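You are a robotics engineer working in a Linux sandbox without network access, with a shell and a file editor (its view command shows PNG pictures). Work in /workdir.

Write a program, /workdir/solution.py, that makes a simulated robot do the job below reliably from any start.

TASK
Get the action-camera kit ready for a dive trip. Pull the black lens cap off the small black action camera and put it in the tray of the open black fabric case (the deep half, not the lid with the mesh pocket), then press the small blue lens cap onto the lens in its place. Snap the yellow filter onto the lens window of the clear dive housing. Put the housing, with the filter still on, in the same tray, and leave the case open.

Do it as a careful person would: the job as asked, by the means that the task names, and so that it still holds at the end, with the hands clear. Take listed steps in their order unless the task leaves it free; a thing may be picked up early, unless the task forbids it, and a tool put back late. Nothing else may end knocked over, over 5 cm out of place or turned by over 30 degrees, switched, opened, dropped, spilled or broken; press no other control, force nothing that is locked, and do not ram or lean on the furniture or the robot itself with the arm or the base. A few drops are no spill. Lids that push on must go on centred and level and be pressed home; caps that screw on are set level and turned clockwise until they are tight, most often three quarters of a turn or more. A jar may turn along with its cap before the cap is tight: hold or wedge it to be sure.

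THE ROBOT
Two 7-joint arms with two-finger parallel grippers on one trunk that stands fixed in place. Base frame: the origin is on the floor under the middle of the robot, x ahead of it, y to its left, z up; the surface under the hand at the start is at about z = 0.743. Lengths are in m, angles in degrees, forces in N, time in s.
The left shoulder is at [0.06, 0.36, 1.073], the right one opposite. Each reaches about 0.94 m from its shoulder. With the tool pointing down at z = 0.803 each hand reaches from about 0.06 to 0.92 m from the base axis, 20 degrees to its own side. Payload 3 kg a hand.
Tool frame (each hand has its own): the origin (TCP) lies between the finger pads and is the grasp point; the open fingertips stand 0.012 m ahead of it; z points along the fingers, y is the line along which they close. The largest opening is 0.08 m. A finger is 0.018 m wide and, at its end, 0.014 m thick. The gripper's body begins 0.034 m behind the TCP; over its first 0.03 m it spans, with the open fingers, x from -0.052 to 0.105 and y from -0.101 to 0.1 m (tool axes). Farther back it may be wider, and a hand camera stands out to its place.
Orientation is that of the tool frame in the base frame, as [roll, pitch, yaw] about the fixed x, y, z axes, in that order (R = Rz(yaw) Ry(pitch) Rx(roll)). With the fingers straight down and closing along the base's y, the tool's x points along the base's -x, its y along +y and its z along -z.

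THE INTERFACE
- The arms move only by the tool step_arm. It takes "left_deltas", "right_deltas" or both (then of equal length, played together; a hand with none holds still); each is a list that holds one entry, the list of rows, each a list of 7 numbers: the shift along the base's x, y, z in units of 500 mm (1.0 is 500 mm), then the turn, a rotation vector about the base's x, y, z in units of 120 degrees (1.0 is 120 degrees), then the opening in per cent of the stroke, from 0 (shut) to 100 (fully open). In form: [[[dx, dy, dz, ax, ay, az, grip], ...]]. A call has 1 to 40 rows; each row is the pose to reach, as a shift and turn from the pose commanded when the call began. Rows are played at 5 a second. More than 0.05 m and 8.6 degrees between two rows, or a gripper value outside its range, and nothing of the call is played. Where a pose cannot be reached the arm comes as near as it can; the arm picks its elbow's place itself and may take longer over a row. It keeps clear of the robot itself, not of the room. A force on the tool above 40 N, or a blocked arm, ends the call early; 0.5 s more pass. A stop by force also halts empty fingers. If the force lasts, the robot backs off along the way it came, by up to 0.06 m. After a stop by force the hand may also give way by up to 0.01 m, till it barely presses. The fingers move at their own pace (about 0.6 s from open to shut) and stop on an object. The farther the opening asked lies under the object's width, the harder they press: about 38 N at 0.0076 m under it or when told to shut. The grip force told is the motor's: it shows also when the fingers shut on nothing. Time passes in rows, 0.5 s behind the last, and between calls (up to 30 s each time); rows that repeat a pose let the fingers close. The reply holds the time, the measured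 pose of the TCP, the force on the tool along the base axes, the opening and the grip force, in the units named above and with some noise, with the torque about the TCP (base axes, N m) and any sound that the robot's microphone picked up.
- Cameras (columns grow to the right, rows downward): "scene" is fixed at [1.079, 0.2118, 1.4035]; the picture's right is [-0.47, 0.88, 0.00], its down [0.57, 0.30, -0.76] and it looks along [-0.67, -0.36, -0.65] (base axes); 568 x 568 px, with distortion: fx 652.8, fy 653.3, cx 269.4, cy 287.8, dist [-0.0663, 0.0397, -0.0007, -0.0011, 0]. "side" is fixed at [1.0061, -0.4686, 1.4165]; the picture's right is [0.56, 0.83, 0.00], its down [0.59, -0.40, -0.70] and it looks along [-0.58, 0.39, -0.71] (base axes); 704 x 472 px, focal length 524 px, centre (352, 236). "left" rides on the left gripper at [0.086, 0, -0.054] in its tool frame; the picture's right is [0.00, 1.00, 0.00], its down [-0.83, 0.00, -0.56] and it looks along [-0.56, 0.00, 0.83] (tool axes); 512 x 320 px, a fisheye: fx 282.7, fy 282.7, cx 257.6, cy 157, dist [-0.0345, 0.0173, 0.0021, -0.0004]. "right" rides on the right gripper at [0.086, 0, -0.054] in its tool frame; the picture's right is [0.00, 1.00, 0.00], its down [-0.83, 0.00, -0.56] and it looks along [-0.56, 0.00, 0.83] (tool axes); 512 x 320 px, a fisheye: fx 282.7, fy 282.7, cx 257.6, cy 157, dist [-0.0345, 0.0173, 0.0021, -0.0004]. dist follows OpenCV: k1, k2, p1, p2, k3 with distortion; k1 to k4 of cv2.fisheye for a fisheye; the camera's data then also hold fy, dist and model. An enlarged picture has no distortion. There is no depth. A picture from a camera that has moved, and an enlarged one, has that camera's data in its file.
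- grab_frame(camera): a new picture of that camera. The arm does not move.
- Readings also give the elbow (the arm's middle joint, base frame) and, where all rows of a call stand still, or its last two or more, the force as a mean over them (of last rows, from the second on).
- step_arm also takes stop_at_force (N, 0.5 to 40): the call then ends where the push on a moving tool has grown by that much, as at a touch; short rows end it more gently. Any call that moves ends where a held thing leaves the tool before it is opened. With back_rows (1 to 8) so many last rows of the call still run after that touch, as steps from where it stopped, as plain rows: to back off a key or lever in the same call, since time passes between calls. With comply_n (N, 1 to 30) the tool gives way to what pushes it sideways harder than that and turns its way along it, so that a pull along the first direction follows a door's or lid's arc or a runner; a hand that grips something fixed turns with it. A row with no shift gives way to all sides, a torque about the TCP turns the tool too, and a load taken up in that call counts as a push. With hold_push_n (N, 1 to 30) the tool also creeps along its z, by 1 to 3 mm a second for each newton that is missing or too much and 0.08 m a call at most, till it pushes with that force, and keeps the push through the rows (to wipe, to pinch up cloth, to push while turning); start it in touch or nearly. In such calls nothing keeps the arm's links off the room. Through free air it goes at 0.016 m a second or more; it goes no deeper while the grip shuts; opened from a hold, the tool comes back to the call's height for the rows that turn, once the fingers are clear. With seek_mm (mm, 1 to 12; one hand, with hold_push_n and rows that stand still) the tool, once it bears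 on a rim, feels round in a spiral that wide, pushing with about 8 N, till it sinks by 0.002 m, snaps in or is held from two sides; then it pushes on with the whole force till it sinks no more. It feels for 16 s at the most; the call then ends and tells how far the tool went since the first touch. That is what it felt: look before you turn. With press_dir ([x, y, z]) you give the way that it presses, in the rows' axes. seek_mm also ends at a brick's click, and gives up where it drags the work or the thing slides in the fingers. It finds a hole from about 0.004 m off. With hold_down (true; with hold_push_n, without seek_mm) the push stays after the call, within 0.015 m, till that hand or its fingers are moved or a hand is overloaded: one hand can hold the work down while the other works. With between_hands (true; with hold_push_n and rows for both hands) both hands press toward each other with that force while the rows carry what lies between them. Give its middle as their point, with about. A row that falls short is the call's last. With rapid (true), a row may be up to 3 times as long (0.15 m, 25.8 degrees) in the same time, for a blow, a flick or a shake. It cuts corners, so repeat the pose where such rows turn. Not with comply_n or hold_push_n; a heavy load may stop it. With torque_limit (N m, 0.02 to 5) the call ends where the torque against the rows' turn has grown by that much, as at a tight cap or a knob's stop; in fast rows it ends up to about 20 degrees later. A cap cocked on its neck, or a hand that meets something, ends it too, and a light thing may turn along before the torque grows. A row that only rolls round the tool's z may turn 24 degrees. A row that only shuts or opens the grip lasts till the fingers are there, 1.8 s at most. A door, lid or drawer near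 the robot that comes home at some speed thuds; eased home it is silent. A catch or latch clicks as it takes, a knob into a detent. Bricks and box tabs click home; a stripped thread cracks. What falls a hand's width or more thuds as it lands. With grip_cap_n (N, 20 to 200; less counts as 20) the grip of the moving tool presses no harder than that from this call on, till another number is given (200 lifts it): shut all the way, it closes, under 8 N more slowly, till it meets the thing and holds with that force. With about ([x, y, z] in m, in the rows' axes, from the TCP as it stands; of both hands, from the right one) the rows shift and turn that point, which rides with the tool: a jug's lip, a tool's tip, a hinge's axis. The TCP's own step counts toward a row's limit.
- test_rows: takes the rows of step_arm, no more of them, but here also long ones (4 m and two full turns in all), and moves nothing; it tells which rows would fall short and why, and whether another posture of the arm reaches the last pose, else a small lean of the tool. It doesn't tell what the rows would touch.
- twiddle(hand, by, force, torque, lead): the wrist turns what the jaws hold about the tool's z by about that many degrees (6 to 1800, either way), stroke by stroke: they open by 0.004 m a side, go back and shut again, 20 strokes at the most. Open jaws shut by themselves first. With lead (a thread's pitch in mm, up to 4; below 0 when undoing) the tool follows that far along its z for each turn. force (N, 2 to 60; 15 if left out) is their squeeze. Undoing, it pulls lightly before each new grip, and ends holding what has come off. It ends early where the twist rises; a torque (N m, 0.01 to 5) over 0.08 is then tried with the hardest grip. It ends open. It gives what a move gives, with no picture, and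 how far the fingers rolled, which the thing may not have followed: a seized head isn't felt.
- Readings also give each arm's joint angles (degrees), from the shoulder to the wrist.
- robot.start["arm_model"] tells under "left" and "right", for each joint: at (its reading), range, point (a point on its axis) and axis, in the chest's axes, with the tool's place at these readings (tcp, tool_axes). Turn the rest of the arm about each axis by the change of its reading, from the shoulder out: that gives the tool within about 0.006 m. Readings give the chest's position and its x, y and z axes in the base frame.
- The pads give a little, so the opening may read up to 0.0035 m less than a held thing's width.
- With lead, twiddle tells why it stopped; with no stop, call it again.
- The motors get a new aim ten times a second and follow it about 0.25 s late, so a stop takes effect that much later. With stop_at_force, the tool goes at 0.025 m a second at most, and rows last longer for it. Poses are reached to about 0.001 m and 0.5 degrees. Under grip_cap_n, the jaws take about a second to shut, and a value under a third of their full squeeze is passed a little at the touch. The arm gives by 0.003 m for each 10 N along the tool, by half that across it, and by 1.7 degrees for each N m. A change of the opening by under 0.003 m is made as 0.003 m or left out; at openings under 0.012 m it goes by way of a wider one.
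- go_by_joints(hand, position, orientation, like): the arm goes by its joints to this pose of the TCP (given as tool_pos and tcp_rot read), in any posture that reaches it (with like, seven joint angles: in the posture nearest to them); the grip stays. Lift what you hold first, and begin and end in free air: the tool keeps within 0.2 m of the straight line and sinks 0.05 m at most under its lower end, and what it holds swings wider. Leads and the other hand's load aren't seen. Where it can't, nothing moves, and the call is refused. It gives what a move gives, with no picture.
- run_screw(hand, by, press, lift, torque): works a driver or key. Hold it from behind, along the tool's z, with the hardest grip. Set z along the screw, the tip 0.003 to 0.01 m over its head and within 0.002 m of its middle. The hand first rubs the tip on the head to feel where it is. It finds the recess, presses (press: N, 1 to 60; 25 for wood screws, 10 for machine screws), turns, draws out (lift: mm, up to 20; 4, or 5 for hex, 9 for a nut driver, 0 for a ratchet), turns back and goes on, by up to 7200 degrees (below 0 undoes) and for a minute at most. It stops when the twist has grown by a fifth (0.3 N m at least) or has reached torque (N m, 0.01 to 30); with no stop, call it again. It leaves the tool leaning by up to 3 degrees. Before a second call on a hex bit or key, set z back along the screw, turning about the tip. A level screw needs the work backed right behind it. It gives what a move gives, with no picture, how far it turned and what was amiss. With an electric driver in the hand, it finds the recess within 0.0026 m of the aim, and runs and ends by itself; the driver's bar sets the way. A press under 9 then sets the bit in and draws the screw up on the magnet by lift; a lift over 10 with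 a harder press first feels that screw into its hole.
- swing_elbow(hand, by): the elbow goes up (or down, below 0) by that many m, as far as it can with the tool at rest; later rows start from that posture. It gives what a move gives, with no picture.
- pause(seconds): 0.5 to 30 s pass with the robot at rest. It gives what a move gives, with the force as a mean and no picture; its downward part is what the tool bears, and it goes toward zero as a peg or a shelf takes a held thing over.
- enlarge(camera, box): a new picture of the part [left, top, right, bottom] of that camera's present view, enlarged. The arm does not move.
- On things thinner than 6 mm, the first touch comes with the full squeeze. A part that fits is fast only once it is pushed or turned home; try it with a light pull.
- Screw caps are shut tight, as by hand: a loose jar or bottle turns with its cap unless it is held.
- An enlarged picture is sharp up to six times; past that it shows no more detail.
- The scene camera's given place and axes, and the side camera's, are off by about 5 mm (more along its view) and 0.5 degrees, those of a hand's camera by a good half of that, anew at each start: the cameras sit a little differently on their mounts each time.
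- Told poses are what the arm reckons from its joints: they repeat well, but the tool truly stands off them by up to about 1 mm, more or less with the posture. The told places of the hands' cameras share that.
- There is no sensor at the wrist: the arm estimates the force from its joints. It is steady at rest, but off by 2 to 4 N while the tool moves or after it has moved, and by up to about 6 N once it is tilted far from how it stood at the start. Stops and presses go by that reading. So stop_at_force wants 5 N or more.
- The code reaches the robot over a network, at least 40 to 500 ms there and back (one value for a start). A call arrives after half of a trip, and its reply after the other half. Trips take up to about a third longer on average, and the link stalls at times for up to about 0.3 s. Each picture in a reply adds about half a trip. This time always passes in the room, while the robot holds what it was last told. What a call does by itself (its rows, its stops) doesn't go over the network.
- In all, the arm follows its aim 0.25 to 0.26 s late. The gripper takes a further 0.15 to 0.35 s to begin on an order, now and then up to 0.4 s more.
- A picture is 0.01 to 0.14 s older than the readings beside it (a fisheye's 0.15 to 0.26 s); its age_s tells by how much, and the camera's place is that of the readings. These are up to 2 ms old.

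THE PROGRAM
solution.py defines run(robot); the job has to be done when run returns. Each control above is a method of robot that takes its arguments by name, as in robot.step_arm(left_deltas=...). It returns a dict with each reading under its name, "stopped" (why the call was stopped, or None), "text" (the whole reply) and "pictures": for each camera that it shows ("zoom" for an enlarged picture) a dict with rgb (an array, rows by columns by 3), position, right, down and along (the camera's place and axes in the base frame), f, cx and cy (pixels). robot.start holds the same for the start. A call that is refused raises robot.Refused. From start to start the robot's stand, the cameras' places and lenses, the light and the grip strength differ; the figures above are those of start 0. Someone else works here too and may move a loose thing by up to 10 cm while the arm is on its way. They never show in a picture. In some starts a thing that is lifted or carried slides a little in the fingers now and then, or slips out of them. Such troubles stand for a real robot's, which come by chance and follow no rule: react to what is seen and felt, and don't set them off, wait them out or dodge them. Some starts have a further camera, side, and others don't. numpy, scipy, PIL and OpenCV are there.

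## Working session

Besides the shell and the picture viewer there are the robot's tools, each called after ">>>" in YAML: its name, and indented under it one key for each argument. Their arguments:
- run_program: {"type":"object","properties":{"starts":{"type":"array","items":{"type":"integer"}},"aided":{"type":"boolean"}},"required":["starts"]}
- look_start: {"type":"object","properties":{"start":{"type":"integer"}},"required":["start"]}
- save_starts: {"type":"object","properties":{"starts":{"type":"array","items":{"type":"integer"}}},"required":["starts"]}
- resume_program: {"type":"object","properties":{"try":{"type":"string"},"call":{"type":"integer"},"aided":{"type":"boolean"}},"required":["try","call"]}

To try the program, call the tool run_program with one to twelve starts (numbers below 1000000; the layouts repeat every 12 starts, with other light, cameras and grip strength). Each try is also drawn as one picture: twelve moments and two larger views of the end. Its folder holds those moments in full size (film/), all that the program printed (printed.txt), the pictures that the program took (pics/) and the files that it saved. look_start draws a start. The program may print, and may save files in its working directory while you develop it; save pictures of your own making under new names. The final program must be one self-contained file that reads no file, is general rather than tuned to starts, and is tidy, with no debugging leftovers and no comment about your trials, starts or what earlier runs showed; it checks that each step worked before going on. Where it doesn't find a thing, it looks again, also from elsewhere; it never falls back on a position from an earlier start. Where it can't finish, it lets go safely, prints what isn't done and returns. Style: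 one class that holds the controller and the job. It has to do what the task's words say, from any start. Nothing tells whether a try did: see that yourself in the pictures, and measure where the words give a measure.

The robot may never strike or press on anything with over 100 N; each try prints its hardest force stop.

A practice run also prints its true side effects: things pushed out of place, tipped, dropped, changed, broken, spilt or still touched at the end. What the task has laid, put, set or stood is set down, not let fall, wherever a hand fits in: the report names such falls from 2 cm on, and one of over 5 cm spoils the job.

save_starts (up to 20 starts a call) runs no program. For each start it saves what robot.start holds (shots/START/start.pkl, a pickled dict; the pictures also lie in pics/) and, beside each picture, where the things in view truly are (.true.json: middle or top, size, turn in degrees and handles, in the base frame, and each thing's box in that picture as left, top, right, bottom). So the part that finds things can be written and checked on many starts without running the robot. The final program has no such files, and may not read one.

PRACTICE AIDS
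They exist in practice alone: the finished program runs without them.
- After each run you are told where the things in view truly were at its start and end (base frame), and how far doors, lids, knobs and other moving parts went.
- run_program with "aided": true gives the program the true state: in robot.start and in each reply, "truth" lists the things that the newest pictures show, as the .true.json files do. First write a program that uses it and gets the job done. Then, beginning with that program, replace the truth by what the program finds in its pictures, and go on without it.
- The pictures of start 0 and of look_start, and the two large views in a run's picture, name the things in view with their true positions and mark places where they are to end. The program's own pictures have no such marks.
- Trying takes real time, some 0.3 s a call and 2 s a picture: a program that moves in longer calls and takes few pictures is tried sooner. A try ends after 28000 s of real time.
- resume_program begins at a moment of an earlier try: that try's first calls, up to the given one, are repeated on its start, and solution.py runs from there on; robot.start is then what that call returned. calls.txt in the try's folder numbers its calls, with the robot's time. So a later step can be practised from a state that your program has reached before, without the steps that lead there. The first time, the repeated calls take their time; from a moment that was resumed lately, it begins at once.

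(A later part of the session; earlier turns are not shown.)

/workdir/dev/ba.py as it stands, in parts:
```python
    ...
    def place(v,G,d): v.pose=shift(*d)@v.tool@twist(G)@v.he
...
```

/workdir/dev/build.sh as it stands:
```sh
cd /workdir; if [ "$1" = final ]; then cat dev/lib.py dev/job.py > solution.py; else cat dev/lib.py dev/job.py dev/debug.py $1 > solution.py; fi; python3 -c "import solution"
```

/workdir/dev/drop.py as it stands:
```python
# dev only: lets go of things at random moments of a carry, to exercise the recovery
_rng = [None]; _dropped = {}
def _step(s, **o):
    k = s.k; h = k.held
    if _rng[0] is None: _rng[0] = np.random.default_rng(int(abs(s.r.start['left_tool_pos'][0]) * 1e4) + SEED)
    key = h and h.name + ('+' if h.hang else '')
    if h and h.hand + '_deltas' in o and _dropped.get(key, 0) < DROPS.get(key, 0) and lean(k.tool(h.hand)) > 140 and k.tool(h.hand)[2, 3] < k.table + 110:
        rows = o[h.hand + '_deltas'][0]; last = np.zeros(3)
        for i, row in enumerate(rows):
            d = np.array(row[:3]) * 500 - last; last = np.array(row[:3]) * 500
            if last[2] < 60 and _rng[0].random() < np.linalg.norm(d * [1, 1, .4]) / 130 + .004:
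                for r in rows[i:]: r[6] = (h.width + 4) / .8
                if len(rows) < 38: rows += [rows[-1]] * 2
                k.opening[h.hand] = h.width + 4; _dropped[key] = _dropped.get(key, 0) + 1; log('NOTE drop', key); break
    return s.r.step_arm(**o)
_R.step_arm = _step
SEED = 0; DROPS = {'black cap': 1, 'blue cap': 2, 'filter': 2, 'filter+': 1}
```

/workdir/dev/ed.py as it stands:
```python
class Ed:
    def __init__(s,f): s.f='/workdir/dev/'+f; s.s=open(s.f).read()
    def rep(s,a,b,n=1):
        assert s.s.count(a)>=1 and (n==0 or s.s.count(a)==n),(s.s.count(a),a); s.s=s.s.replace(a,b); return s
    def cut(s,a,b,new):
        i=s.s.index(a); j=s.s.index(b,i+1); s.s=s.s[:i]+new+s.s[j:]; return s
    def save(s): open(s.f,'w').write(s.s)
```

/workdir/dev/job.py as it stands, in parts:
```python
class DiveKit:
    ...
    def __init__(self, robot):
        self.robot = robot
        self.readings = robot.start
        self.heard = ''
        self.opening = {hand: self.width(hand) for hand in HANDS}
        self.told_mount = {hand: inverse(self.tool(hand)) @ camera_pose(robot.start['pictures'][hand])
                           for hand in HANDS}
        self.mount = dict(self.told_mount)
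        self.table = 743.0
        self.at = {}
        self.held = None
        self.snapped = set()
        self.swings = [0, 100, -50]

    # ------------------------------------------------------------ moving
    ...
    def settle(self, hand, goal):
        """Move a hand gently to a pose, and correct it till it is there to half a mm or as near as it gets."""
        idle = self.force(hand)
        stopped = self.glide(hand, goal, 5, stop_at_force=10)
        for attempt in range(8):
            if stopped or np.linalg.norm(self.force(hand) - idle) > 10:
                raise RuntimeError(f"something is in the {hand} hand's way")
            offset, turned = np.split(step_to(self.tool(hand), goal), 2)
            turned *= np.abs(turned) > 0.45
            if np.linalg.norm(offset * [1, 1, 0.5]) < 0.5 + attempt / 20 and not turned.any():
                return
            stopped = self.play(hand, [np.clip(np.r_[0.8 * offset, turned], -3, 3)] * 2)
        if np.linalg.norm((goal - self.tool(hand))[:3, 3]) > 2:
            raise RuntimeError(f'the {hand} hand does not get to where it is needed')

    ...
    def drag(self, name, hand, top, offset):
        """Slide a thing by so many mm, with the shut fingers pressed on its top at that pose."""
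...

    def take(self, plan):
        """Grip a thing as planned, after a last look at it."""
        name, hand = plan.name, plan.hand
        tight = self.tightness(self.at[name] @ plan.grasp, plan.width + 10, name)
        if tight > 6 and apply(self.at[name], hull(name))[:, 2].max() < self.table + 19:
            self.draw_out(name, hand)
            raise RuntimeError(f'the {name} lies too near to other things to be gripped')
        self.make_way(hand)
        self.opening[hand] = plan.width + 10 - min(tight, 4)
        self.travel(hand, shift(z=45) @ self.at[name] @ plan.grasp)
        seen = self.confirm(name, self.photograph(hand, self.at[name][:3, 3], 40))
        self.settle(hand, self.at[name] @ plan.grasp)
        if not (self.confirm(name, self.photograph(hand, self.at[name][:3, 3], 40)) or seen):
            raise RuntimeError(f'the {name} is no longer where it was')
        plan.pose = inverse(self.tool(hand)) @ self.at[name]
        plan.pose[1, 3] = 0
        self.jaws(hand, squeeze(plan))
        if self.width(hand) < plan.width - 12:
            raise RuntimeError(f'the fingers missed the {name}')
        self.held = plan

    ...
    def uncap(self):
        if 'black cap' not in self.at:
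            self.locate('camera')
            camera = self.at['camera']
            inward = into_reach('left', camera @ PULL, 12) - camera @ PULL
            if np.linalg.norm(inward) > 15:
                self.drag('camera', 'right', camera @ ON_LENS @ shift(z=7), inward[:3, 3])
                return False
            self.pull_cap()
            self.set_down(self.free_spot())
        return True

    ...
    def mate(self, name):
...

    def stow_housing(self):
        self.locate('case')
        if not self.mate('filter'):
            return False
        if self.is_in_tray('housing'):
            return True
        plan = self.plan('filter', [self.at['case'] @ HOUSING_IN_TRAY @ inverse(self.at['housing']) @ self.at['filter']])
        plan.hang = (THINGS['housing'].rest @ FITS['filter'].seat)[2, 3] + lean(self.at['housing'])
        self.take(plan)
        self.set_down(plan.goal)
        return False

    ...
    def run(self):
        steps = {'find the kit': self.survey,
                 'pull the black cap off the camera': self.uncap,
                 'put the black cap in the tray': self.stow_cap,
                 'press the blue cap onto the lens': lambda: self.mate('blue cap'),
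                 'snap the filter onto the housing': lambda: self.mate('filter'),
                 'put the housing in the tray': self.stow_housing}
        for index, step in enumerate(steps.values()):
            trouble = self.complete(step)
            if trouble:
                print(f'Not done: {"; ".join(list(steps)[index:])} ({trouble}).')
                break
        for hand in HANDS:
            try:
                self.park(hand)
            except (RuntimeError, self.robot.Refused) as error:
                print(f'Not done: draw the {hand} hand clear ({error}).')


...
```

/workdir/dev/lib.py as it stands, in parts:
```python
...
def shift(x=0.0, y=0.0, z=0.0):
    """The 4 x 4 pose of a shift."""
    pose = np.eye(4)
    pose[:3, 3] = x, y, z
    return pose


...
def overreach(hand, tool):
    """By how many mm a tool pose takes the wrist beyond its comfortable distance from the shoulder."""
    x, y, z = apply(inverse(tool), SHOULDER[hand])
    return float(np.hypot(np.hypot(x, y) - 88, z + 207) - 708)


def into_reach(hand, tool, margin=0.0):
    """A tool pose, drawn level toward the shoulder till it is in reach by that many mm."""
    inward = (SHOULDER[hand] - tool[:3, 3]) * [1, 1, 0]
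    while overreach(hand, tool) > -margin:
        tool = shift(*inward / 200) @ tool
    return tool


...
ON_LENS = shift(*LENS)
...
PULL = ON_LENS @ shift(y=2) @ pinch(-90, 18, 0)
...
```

```bash
cd /workdir && python3 dev/sm.py 031 1200 | sed -E 's/ something is in / @/g; s/ stops so far: 1, the hard//g; s/ is no longer where it was/ gone/g; s/ +/ /g'
```

```text
start18 #397 t666 push camera away;moved camera [-59. 14.];pull_cap;!#54 camera gone;pull_cap;pop@-0N;stow_cap;moved case [ 9. 21.];!#123slip;stow_cap;no-blackcap*13;stow_cap;moved case [66. 44.];no-blackcap*4;stow_cap*2;moved camera [ 13. -10.];put_on blue;!#259 blue cap does not go onto camera;put_on blue;s0.8/2.3/1;snap@15N;s0.5/0.9/1;put_on filter;s0.1/1.3/0;snap@19N;s0.2/0.2/0;stow_housing;s0.2/0.1/0;stow_housing;s0.3/0.7/0
start19 #439 t714 moved camera [-47. -81.];pull_cap;!#43 camera gone;no-camera;push camera away;no-camera;pull_cap;pop@0N;stow_cap;moved black cap [-14. 22.];!#118 @right hand's way;stow_cap;moved case [15. 15.];stow_cap;moved case [80. 42.];!#161slip;stow_cap;no-case;FORCE#185;stow_cap;moved blue cap [46. -4.];put_on blue;!#209 blue cap gone;moved camera [ 7. -18.];put_on blue;!#232 blue cap does not go onto camera;put_on blue;s0.5/2.2/1;snap@11N;s0.6/1.1/1;moved housing [71. 28.];put_on filter;!#318 filter does not go onto housing;moved filter [-58. 78.];put_on filter;!#345 filter gone;no-filter*3;put_on filter;s0.0/1.2/0;snap@21N;s0.2/0.3/0;stow_housing;s0.2/0.2/0;stow_housing;s0.1/0.3/0
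start26 #395 t753 moved camera [ 12. -87.];pull_cap;!#42 camera gone;moved camera [-37. -64.];pull_cap;!#61 camera gone;pull_cap;pop@-1N;stow_cap*2;moved case [-15. 96.];no-blackcap*2;!#138 @right hand's way;stow_cap;moved blue cap [16. -5.];put_on blue;!#163 @right hand's way;put_on blue;s0.4/2.4/1;snap@9N;s0.5/1.2/1;moved filter [19. -3.];moved housing [-16. 7.];put_on filter;!#229 @left hand's way;put_on filter;s0.1/1.1/0;snap@24N;s0.1/0.0/0;stow_housing;s0.1/-0.1/0;stow_housing;moved case [-5. 96.];s0.2/0.3/0;stow_housing;s0.1/0.1/0;stow_housing;s0.1/0.4/0
```

```bash
cd /workdir/dev && python3 - <<'E'
from ed import Ed
Ed('job.py').rep('''            camera = self.at['camera']
            inward = into_reach('left', camera @ PULL, 12) - camera @ PULL
            if np.linalg.norm(inward) > 15:
                self.drag('camera', 'right', camera @ ON_LENS @ shift(z=7), inward[:3, 3])
                return False
''','''            tool = self.at['camera'] @ PULL
            if overreach('left', tool) > 0:
                self.slide_camera((into_reach('left', tool, 12) - tool)[:3, 3])
                return False
''').rep('''    def take(self, plan):''','''    def slide_camera(self, offset):
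        """Drag the camera by its cap, and keep count of how far it is from its place."""
        self.drag('camera', 'right', self.at['camera'] @ ON_LENS @ shift(z=7), offset)
        self.camera_shift += offset

    def take(self, plan):''').rep('''        self.snapped = set()
''','''        self.snapped = set()
        self.camera_shift = np.zeros(3)
''').rep('''    def stow_housing(self):''','''    def return_camera(self):
        if np.linalg.norm(self.camera_shift) > 20:
            self.slide_camera(-self.camera_shift)
            return self.mate('blue cap')
        return True

    def stow_housing(self):''').rep('''                 'snap the filter onto''','''                 'leave the camera in its place': self.return_camera,
                 'snap the filter onto''').save()
Ed('drop.py').rep("SEED = 0; DROPS = {'black cap': 1, 'blue cap': 2, 'filter': 2, 'filter+': 1}","SEED = 1; DROPS = {'black cap': 2, 'blue cap': 2, 'filter': 2, 'filter+': 2}").save()
E
cd .. && sh dev/build.sh dev/drop.py && echo ok
```

```text
ok
```

>>> run_program:
  starts: [17,27,28,29,32]
  aided: true

```text
start 17: the program ran to its end; ended at 1054 s after 518 calls; force stops 0; side effects: none; picture: runs/032_start17/film.png
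truly, at the start (base frame, m): action camera middle [0.676, -0.094, 0.764], turned -88.0 degrees; clear dive housing middle [0.628, 0.102, 0.77], turned -85.0 degrees; black storage case tray top [0.796, 0.001, 0.752], turned -75.0 degrees; yellow dive filter middle [0.615, 0.242, 0.752], turned -85.0 degrees; camera power button middle [0.686, -0.114, 0.775], slid to -0.0 (shut 0.0, open 0.001); black lens cap middle [0.666, -0.078, 0.778], turned -88.0 degrees; camera battery door middle [0.676, -0.128, 0.761], turned to 0.2 degrees (shut 0.0, open 90.0); housing thumb screw middle [0.597, 0.114, 0.763], turned to 0.0 degrees (shut 0.0, open 180.0); housing latch middle [0.632, 0.145, 0.76], turned to -0.0 degrees (shut 0.0, open 80.0); housing buckle middle [0.588, 0.088, 0.763], turned to 0.0 degrees (shut 0.0, open -50.0); mount thumb screw middle [0.711, -0.116, 0.764], turned to 0.0 degrees (shut 0.0, open 180.0); tilting camera mount middle [0.708, -0.093, 0.763], turned -88.0 degrees; mount buckle middle [0.723, -0.094, 0.765], turned to 0.0 degrees (shut 0.0, open 50.0); housing record button middle [0.666, 0.122, 0.763], slid to -0.0 (shut 0.0, open 0.003); fitted adhesive base middle [0.73, -0.092, 0.765], turned -91.0 degrees; housing back door middle [0.636, 0.103, 0.749], turned to -0.0 degrees (shut 0.0, open 150.0)
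truly, at the end (base frame, m): action camera middle [0.68, -0.095, 0.764], turned -87.0 degrees; clear dive housing middle [0.797, 0.028, 0.775], turned -76.0 degrees; black storage case tray top [0.797, 0.001, 0.752], turned -75.0 degrees; parcel scale tare button middle [0.686, 0.644, 0.766], slid to -0.0 (shut 0.0, open 0.002); blue storage case lid middle [0.823, 0.443, 0.806], turned to -0.0 degrees (shut 0.0, open 180.0); blue storage case middle [0.822, 0.443, 0.765], turned -89.0 degrees; parcel scale middle [0.768, 0.705, 0.756], turned -85.0 degrees; magenta dive filter middle [0.865, -0.49, 0.752], turned -77.0 degrees; camera battery middle [0.855, -0.369, 0.753], turned -110.0 degrees; thumb screw middle [0.782, -0.252, 0.754], turned -55.0 degrees
truly, parts that move: camera power button slides from 0 (shut) to 1 (open) mm: -0 at the start, -0 to -0 on the way, -0 at the end; camera battery door turns from 0 (shut) to 90 (open) degrees: 0.2 at the start, 0.2 to 0.2 on the way, 0.2 at the end; housing thumb screw turns from 0 (shut) to 180 (open) degrees: 0 at the start, 0 to 0 on the way, 0 at the end; housing latch turns from 0 (shut) to 80 (open) degrees: -0 at the start, -0 to -0 on the way, -0 at the end; housing buckle turns from 0 (shut) to -50 (open) degrees: 0 at the start, 0 to 0 on the way, 0 at the end; mount thumb screw turns from 0 (shut) to 180 (open) degrees: 0 at the start, 0 to 0 on the way, 0 at the end; mount buckle turns from 0 (shut) to 50 (open) degrees: 0 at the start, 0 to 0.1 on the way, 0.1 at the end; housing record button slides from 0 (shut) to 3 (open) mm: -0 at the start, -0 to -0 on the way, -0 at the end

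start 27: the program ran to its end; ended at 727 s after 400 calls; force stops 0; side effects: none; picture: runs/032_start27/film.png
truly, at the start (base frame, m): action camera middle [0.619, -0.254, 0.751], turned -97.0 degrees; clear dive housing middle [0.602, -0.053, 0.756], turned -94.0 degrees; black storage case tray top [0.753, -0.179, 0.739], turned -84.0 degrees; blue storage case zip middle [0.775, 0.212, 0.76], slid to 0.104 (shut 0.104, open 0.0); yellow dive filter middle [0.61, 0.087, 0.739], turned -94.0 degrees; blue storage case lid middle [0.846, 0.254, 0.793], turned to -0.0 degrees (shut 0.0, open 180.0); camera record button middle [0.593, -0.268, 0.746], slid to -0.0 (shut 0.0, open 0.001); camera power button middle [0.626, -0.276, 0.761], slid to -0.0 (shut 0.0, open 0.001); camera battery door middle [0.614, -0.288, 0.748], turned to 0.2 degrees (shut 0.0, open 90.0); black lens cap middle [0.612, -0.238, 0.765], turned -97.0 degrees; mount thumb screw middle [0.651, -0.281, 0.75], turned to 0.0 degrees (shut 0.0, open 180.0); blue storage case middle [0.846, 0.254, 0.752], turned -98.0 degrees; tilting camera mount middle [0.651, -0.258, 0.75], turned -97.0 degrees; housing latch middle [0.613, -0.012, 0.747], turned to -0.0 degrees (shut 0.0, open 80.0); mount buckle middle [0.666, -0.261, 0.751], turned to 0.0 degrees (shut 0.0, open 50.0); fitted adhesive base middle [0.672, -0.261, 0.752], turned -100.0 degrees
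truly, at the end (base frame, m): action camera middle [0.621, -0.256, 0.751], turned -96.0 degrees; clear dive housing middle [0.754, -0.15, 0.762], turned -84.0 degrees; black storage case tray top [0.754, -0.179, 0.739], turned -84.0 degrees; thumb screw middle [0.7, -0.427, 0.741], turned -64.0 degrees; parcel scale tare button middle [0.743, 0.473, 0.753], slid to -0.0 (shut 0.0, open 0.002); camera battery door middle [0.617, -0.29, 0.748], turned to 0.2 degrees (shut 0.0, open 90.0); camera power button middle [0.628, -0.278, 0.761], slid to -0.0 (shut 0.0, open 0.001); camera battery middle [0.754, -0.554, 0.739], turned -119.0 degrees; camera record button middle [0.595, -0.27, 0.746], slid to -0.0 (shut 0.0, open 0.001); mount thumb screw middle [0.653, -0.282, 0.75], turned to 0.0 degrees (shut 0.0, open 180.0); camera battery middle [0.788, -0.491, 0.739], turned -80.0 degrees; blue lens cap middle [0.614, -0.239, 0.765], turned 84.0 degrees; tilting camera mount middle [0.653, -0.259, 0.75], turned -96.0 degrees; mount buckle middle [0.668, -0.262, 0.751], turned to 0.1 degrees (shut 0.0, open 50.0); fitted adhesive base middle [0.675, -0.261, 0.752], turned -99.0 degrees; magenta dive filter middle [0.745, -0.675, 0.739], turned -86.0 degrees
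truly, parts that move: blue storage case zip slides from 104 (shut) to 0 (open) mm: 104 at the start, 104 to 104 on the way, 104 at the end; blue storage case lid turns from 0 (shut) to 180 (open) degrees: -0 at the start, -0 to -0 on the way, -0 at the end; camera record button slides from 0 (shut) to 1 (open) mm: -0 at the start, -0 to -0 on the way, -0 at the end; camera power button slides from 0 (shut) to 1 (open) mm: -0 at the start, -0 to -0 on the way, -0 at the end; camera battery door turns from 0 (shut) to 90 (open) degrees: 0.2 at the start, 0.2 to 0.2 on the way, 0.2 at the end; mount thumb screw turns from 0 (shut) to 180 (open) degrees: 0 at the start, 0 to 0 on the way, 0 at the end; housing latch turns from 0 (shut) to 80 (open) degrees: -0 at the start, -0 to 0.1 on the way, 0 at the end; mount buckle turns from 0 (shut) to 50 (open) degrees: 0 at the start, 0 to 0.1 on the way, 0.1 at the end

start 28: the program ran to its end; ended at 775 s after 445 calls; force stops 0; side effects: none; picture: runs/032_start28/film.png
truly, at the start (base frame, m): action camera middle [0.644, -0.106, 0.757], turned -88.0 degrees; clear dive housing middle [0.594, 0.09, 0.763], turned -85.0 degrees; black storage case tray top [0.763, -0.01, 0.745], turned -74.0 degrees; yellow dive filter middle [0.579, 0.229, 0.745], turned -85.0 degrees; camera record button middle [0.62, -0.124, 0.753], slid to -0.0 (shut 0.0, open 0.001); black lens cap middle [0.634, -0.09, 0.771], turned -88.0 degrees; camera power button middle [0.654, -0.126, 0.768], slid to -0.0 (shut 0.0, open 0.001); housing latch middle [0.598, 0.132, 0.753], turned to -0.0 degrees (shut 0.0, open 80.0); camera battery door middle [0.645, -0.14, 0.754], turned to 0.2 degrees (shut 0.0,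 open 90.0); housing thumb screw middle [0.563, 0.101, 0.756], turned to 0.0 degrees (shut 0.0, open 180.0); housing buckle middle [0.554, 0.075, 0.756], turned to 0.0 degrees (shut 0.0, open -50.0); mount thumb screw middle [0.68, -0.127, 0.757], turned to 0.0 degrees (shut 0.0, open 180.0); tilting camera mount middle [0.676, -0.104, 0.756], turned -88.0 degrees; blue storage case zip middle [0.721, 0.379, 0.766], slid to 0.104 (shut 0.104, open 0.0); blue lens cap middle [0.521, -0.018, 0.744], turned -85.0 degrees; housing back door middle [0.602, 0.091, 0.742], turned to -0.0 degrees (shut 0.0, open 150.0)
truly, at the end (base frame, m): action camera middle [0.647, -0.108, 0.757], turned -88.0 degrees; clear dive housing middle [0.758, 0.016, 0.768], turned -83.0 degrees; black storage case tray top [0.763, -0.009, 0.745], turned -75.0 degrees; parcel scale tare button middle [0.646, 0.632, 0.759], slid to -0.0 (shut 0.0, open 0.002); blue storage case lid middle [0.785, 0.433, 0.799], turned to -0.0 degrees (shut 0.0, open 180.0); blue storage case middle [0.784, 0.433, 0.758], turned -89.0 degrees; parcel scale middle [0.727, 0.694, 0.749], turned -85.0 degrees; magenta dive filter middle [0.837, -0.5, 0.745], turned -77.0 degrees; camera battery middle [0.826, -0.379, 0.746], turned -110.0 degrees; thumb screw middle [0.752, -0.263, 0.747], turned -55.0 degrees; camera battery middle [0.849, -0.312, 0.746], turned -71.0 degrees; camera battery door middle [0.648, -0.142, 0.754], turned to 0.2 degrees (shut 0.0, open 90.0); camera power button middle [0.658, -0.129, 0.768], slid to -0.0 (shut 0.0, open 0.001); camera record button middle [0.624, -0.126, 0.753], slid to -0.0 (shut 0.0, open 0.001)
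truly, parts that move: camera record button slides from 0 (shut) to 1 (open) mm: -0 at the start, -0 to -0 on the way, -0 at the end; camera power button slides from 0 (shut) to 1 (open) mm: -0 at the start, -0 to -0 on the way, -0 at the end; housing latch turns from 0 (shut) to 80 (open) degrees: -0 at the start, -0 to 0.1 on the way, 0.1 at the end; camera battery door turns from 0 (shut) to 90 (open) degrees: 0.2 at the start, 0.2 to 0.2 on the way, 0.2 at the end; housing thumb screw turns from 0 (shut) to 180 (open) degrees: 0 at the start, 0 to 0 on the way, 0 at the end; housing buckle turns from 0 (shut) to -50 (open) degrees: 0 at the start, 0 to 0 on the way, 0 at the end; mount thumb screw turns from 0 (shut) to 180 (open) degrees: 0 at the start, 0 to 0 on the way, 0 at the end; blue storage case zip slides from 104 (shut) to 0 (open) mm: 104 at the start, 104 to 104 on the way, 104 at the end

start 29: the program ran to its end; ended at 758 s after 398 calls; force stops 0; side effects: none; picture: runs/032_start29/film.png
truly, at the start (base frame, m): action camera middle [0.675, -0.094, 0.765], turned -88.0 degrees; clear dive housing middle [0.628, 0.102, 0.77], turned -85.0 degrees; black storage case tray top [0.796, 0.001, 0.753], turned -75.0 degrees; yellow dive filter middle [0.615, 0.242, 0.753], turned -85.0 degrees; housing latch middle [0.632, 0.145, 0.761], turned to -0.0 degrees (shut 0.0, open 80.0); black lens cap middle [0.666, -0.078, 0.779], turned -88.0 degrees; housing record button middle [0.666, 0.122, 0.764], slid to -0.0 (shut 0.0, open 0.003); housing thumb screw middle [0.597, 0.114, 0.764], turned to 0.0 degrees (shut 0.0, open 180.0); camera power button middle [0.686, -0.114, 0.775], slid to -0.0 (shut 0.0, open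 0.001); camera battery door middle [0.676, -0.128, 0.761], turned to 0.2 degrees (shut 0.0, open 90.0); housing buckle middle [0.588, 0.088, 0.764], turned to 0.0 degrees (shut 0.0, open -50.0); housing back door middle [0.636, 0.103, 0.749], turned to -0.0 degrees (shut 0.0, open 150.0); blue lens cap middle [0.554, -0.004, 0.751], turned -85.0 degrees; blue storage case zip middle [0.758, 0.391, 0.774], slid to 0.104 (shut 0.104, open 0.0); mount thumb screw middle [0.711, -0.115, 0.764], turned to 0.0 degrees (shut 0.0, open 180.0); tilting camera mount middle [0.708, -0.093, 0.764], turned -88.0 degrees
truly, at the end (base frame, m): action camera middle [0.68, -0.096, 0.765], turned -88.0 degrees; clear dive housing middle [0.8, 0.024, 0.775], turned -74.0 degrees; black storage case tray top [0.799, -0.001, 0.753], turned -74.0 degrees; parcel scale tare button middle [0.686, 0.644, 0.767], slid to -0.0 (shut 0.0, open 0.002); blue storage case lid middle [0.823, 0.443, 0.807], turned to -0.0 degrees (shut 0.0, open 180.0); blue storage case middle [0.822, 0.443, 0.765], turned -89.0 degrees; parcel scale middle [0.768, 0.705, 0.757], turned -85.0 degrees; magenta dive filter middle [0.865, -0.49, 0.753], turned -77.0 degrees; camera battery middle [0.855, -0.369, 0.753], turned -110.0 degrees; thumb screw middle [0.782, -0.252, 0.754], turned -55.0 degrees
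truly, parts that move: housing latch turns from 0 (shut) to 80 (open) degrees: -0 at the start, -0 to -0 on the way, 0 at the end; housing record button slides from 0 (shut) to 3 (open) mm: -0 at the start, -0 to -0 on the way, -0 at the end; housing thumb screw turns from 0 (shut) to 180 (open) degrees: 0 at the start, 0 to 0 on the way, 0 at the end; camera power button slides from 0 (shut) to 1 (open) mm: -0 at the start, -0 to -0 on the way, -0 at the end; camera battery door turns from 0 (shut) to 90 (open) degrees: 0.2 at the start, 0.2 to 0.2 on the way, 0.2 at the end; housing buckle turns from 0 (shut) to -50 (open) degrees: 0 at the start, 0 to 0 on the way, -0 at the end; housing back door turns from 0 (shut) to 150 (open) degrees: -0 at the start, -0 to 0.1 on the way, -0 at the end; blue storage case zip slides from 104 (shut) to 0 (open) mm: 104 at the start, 104 to 104 on the way, 104 at the end

start 32: the program ran to its end; ended at 661 s after 384 calls; force stops 0; side effects: none; picture: runs/032_start32/film.png
truly, at the start (base frame, m): action camera middle [0.668, -0.078, 0.758], turned -87.0 degrees; clear dive housing middle [0.616, 0.116, 0.763], turned -84.0 degrees; black storage case tray top [0.787, 0.019, 0.746], turned -74.0 degrees; yellow dive filter middle [0.6, 0.256, 0.745], turned -84.0 degrees; blue storage case zip middle [0.739, 0.407, 0.767], slid to 0.104 (shut 0.104, open 0.0); housing latch middle [0.619, 0.159, 0.754], turned to -0.0 degrees (shut 0.0, open 80.0); housing record button middle [0.654, 0.137, 0.756], slid to -0.0 (shut 0.0, open 0.003); housing thumb screw middle [0.585, 0.127, 0.756], turned to 0.0 degrees (shut 0.0, open 180.0); blue storage case lid middle [0.803, 0.462, 0.8], turned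 to -0.0 degrees (shut 0.0, open 180.0); housing back door middle [0.624, 0.117, 0.742], turned to -0.0 degrees (shut 0.0, open 150.0); housing buckle middle [0.576, 0.101, 0.756], turned to 0.0 degrees (shut 0.0, open -50.0); black lens cap middle [0.659, -0.063, 0.771], turned -87.0 degrees; camera record button middle [0.645, -0.097, 0.753], slid to -0.0 (shut 0.0, open 0.001); camera power button middle [0.679, -0.099, 0.768], slid to -0.0 (shut 0.0, open 0.001); grey lens cloth middle [0.805, 0.185, 0.741], its own corners [[0.749, 0.248, 0.741], [0.756, 0.115, 0.744], [0.862, 0.121, 0.742], [0.854, 0.254, 0.741]], 100% lying open; clear cloth sleeve middle [0.805, 0.19, 0.742]
truly, at the end (base frame, m): action camera middle [0.671, -0.082, 0.758], turned -88.0 degrees; clear dive housing middle [0.786, 0.046, 0.768], turned -74.0 degrees; black storage case tray top [0.787, 0.019, 0.746], turned -74.0 degrees; parcel scale tare button middle [0.662, 0.659, 0.759], slid to -0.0 (shut 0.0, open 0.002); blue storage case zip middle [0.739, 0.407, 0.767], slid to 0.104 (shut 0.104, open 0.0); blue storage case lid middle [0.803, 0.462, 0.8], turned to -0.0 degrees (shut 0.0, open 180.0); blue storage case middle [0.802, 0.462, 0.758], turned -88.0 degrees; parcel scale middle [0.742, 0.722, 0.749], turned -84.0 degrees; magenta dive filter middle [0.866, -0.471, 0.745], turned -76.0 degrees; camera battery middle [0.854, -0.35, 0.746], turned -109.0 degrees; thumb screw middle [0.778, -0.234, 0.747], turned -54.0 degrees
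truly, parts that move: blue storage case zip slides from 104 (shut) to 0 (open) mm: 104 at the start, 104 to 104 on the way, 104 at the end; housing latch turns from 0 (shut) to 80 (open) degrees: -0 at the start, -0 to -0 on the way, -0 at the end; housing record button slides from 0 (shut) to 3 (open) mm: -0 at the start, -0 to -0 on the way, -0 at the end; housing thumb screw turns from 0 (shut) to 180 (open) degrees: 0 at the start, 0 to 0 on the way, 0 at the end; blue storage case lid turns from 0 (shut) to 180 (open) degrees: -0 at the start, -0 to -0 on the way, -0 at the end; housing back door turns from 0 (shut) to 150 (open) degrees: -0 at the start, -0 to 0.1 on the way, -0 at the end; housing buckle turns from 0 (shut) to -50 (open) degrees: 0 at the start, 0 to 0 on the way, 0 at the end; camera record button slides from 0 (shut) to 1 (open) mm: -0 at the start, -0 to -0 on the way, -0 at the end
```

```bash
cd /workdir && cat dev/build.sh && wc -l dev/lib.py dev/job.py && python3 dev/sm.py 032 160 | head -120
```

```text
cd /workdir; if [ "$1" = final ]; then cat dev/lib.py dev/job.py > solution.py; else cat dev/lib.py dev/job.py dev/debug.py $1 > solution.py; fi; python3 -c "import solution"
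  645 dev/lib.py
  685 dev/job.py
 1330 total
start17 #502 t1054 pull_cap;pop@-2N;stow_cap;drop black cap;!#77slip;stow_cap;no-blackcap*6;drop black cap;!#110slip;stow_cap;no-blackcap*6;stow_cap;put_on blue;drop blue cap;!#18
start27 #389 t726 pull_cap;pop@-8N;drop black cap;!#53slip;stow_cap*2;put_on blue;drop blue cap;!#106slip;no-bluecap*3;lay_flat blue;turn_over;put_on blue;drop blue cap;!#169slip
start28 #433 t775 pull_cap;pop@-4N;stow_cap;drop black cap;!#84slip;stow_cap;no-blackcap*6;stow_cap;put_on blue;drop blue cap;!#157slip;no-bluecap*3;put_on blue;drop blue cap;!#1
start29 #384 t758 pull_cap;pop@-3N;drop black cap;!#49slip;stow_cap;drop black cap;!#74slip;stow_cap;put_on blue;drop blue cap;!#101slip;no-bluecap*3;put_on blue;s0.3/2.2/1;snap@
start32 #370 t661 pull_cap;pop@1N;drop black cap;!#47slip;stow_cap;no-blackcap*4;!#76slip;stow_cap;no-blackcap*5;drop black cap;!#109slip;stow_cap*2;put_on blue;drop blue cap;!#1
```

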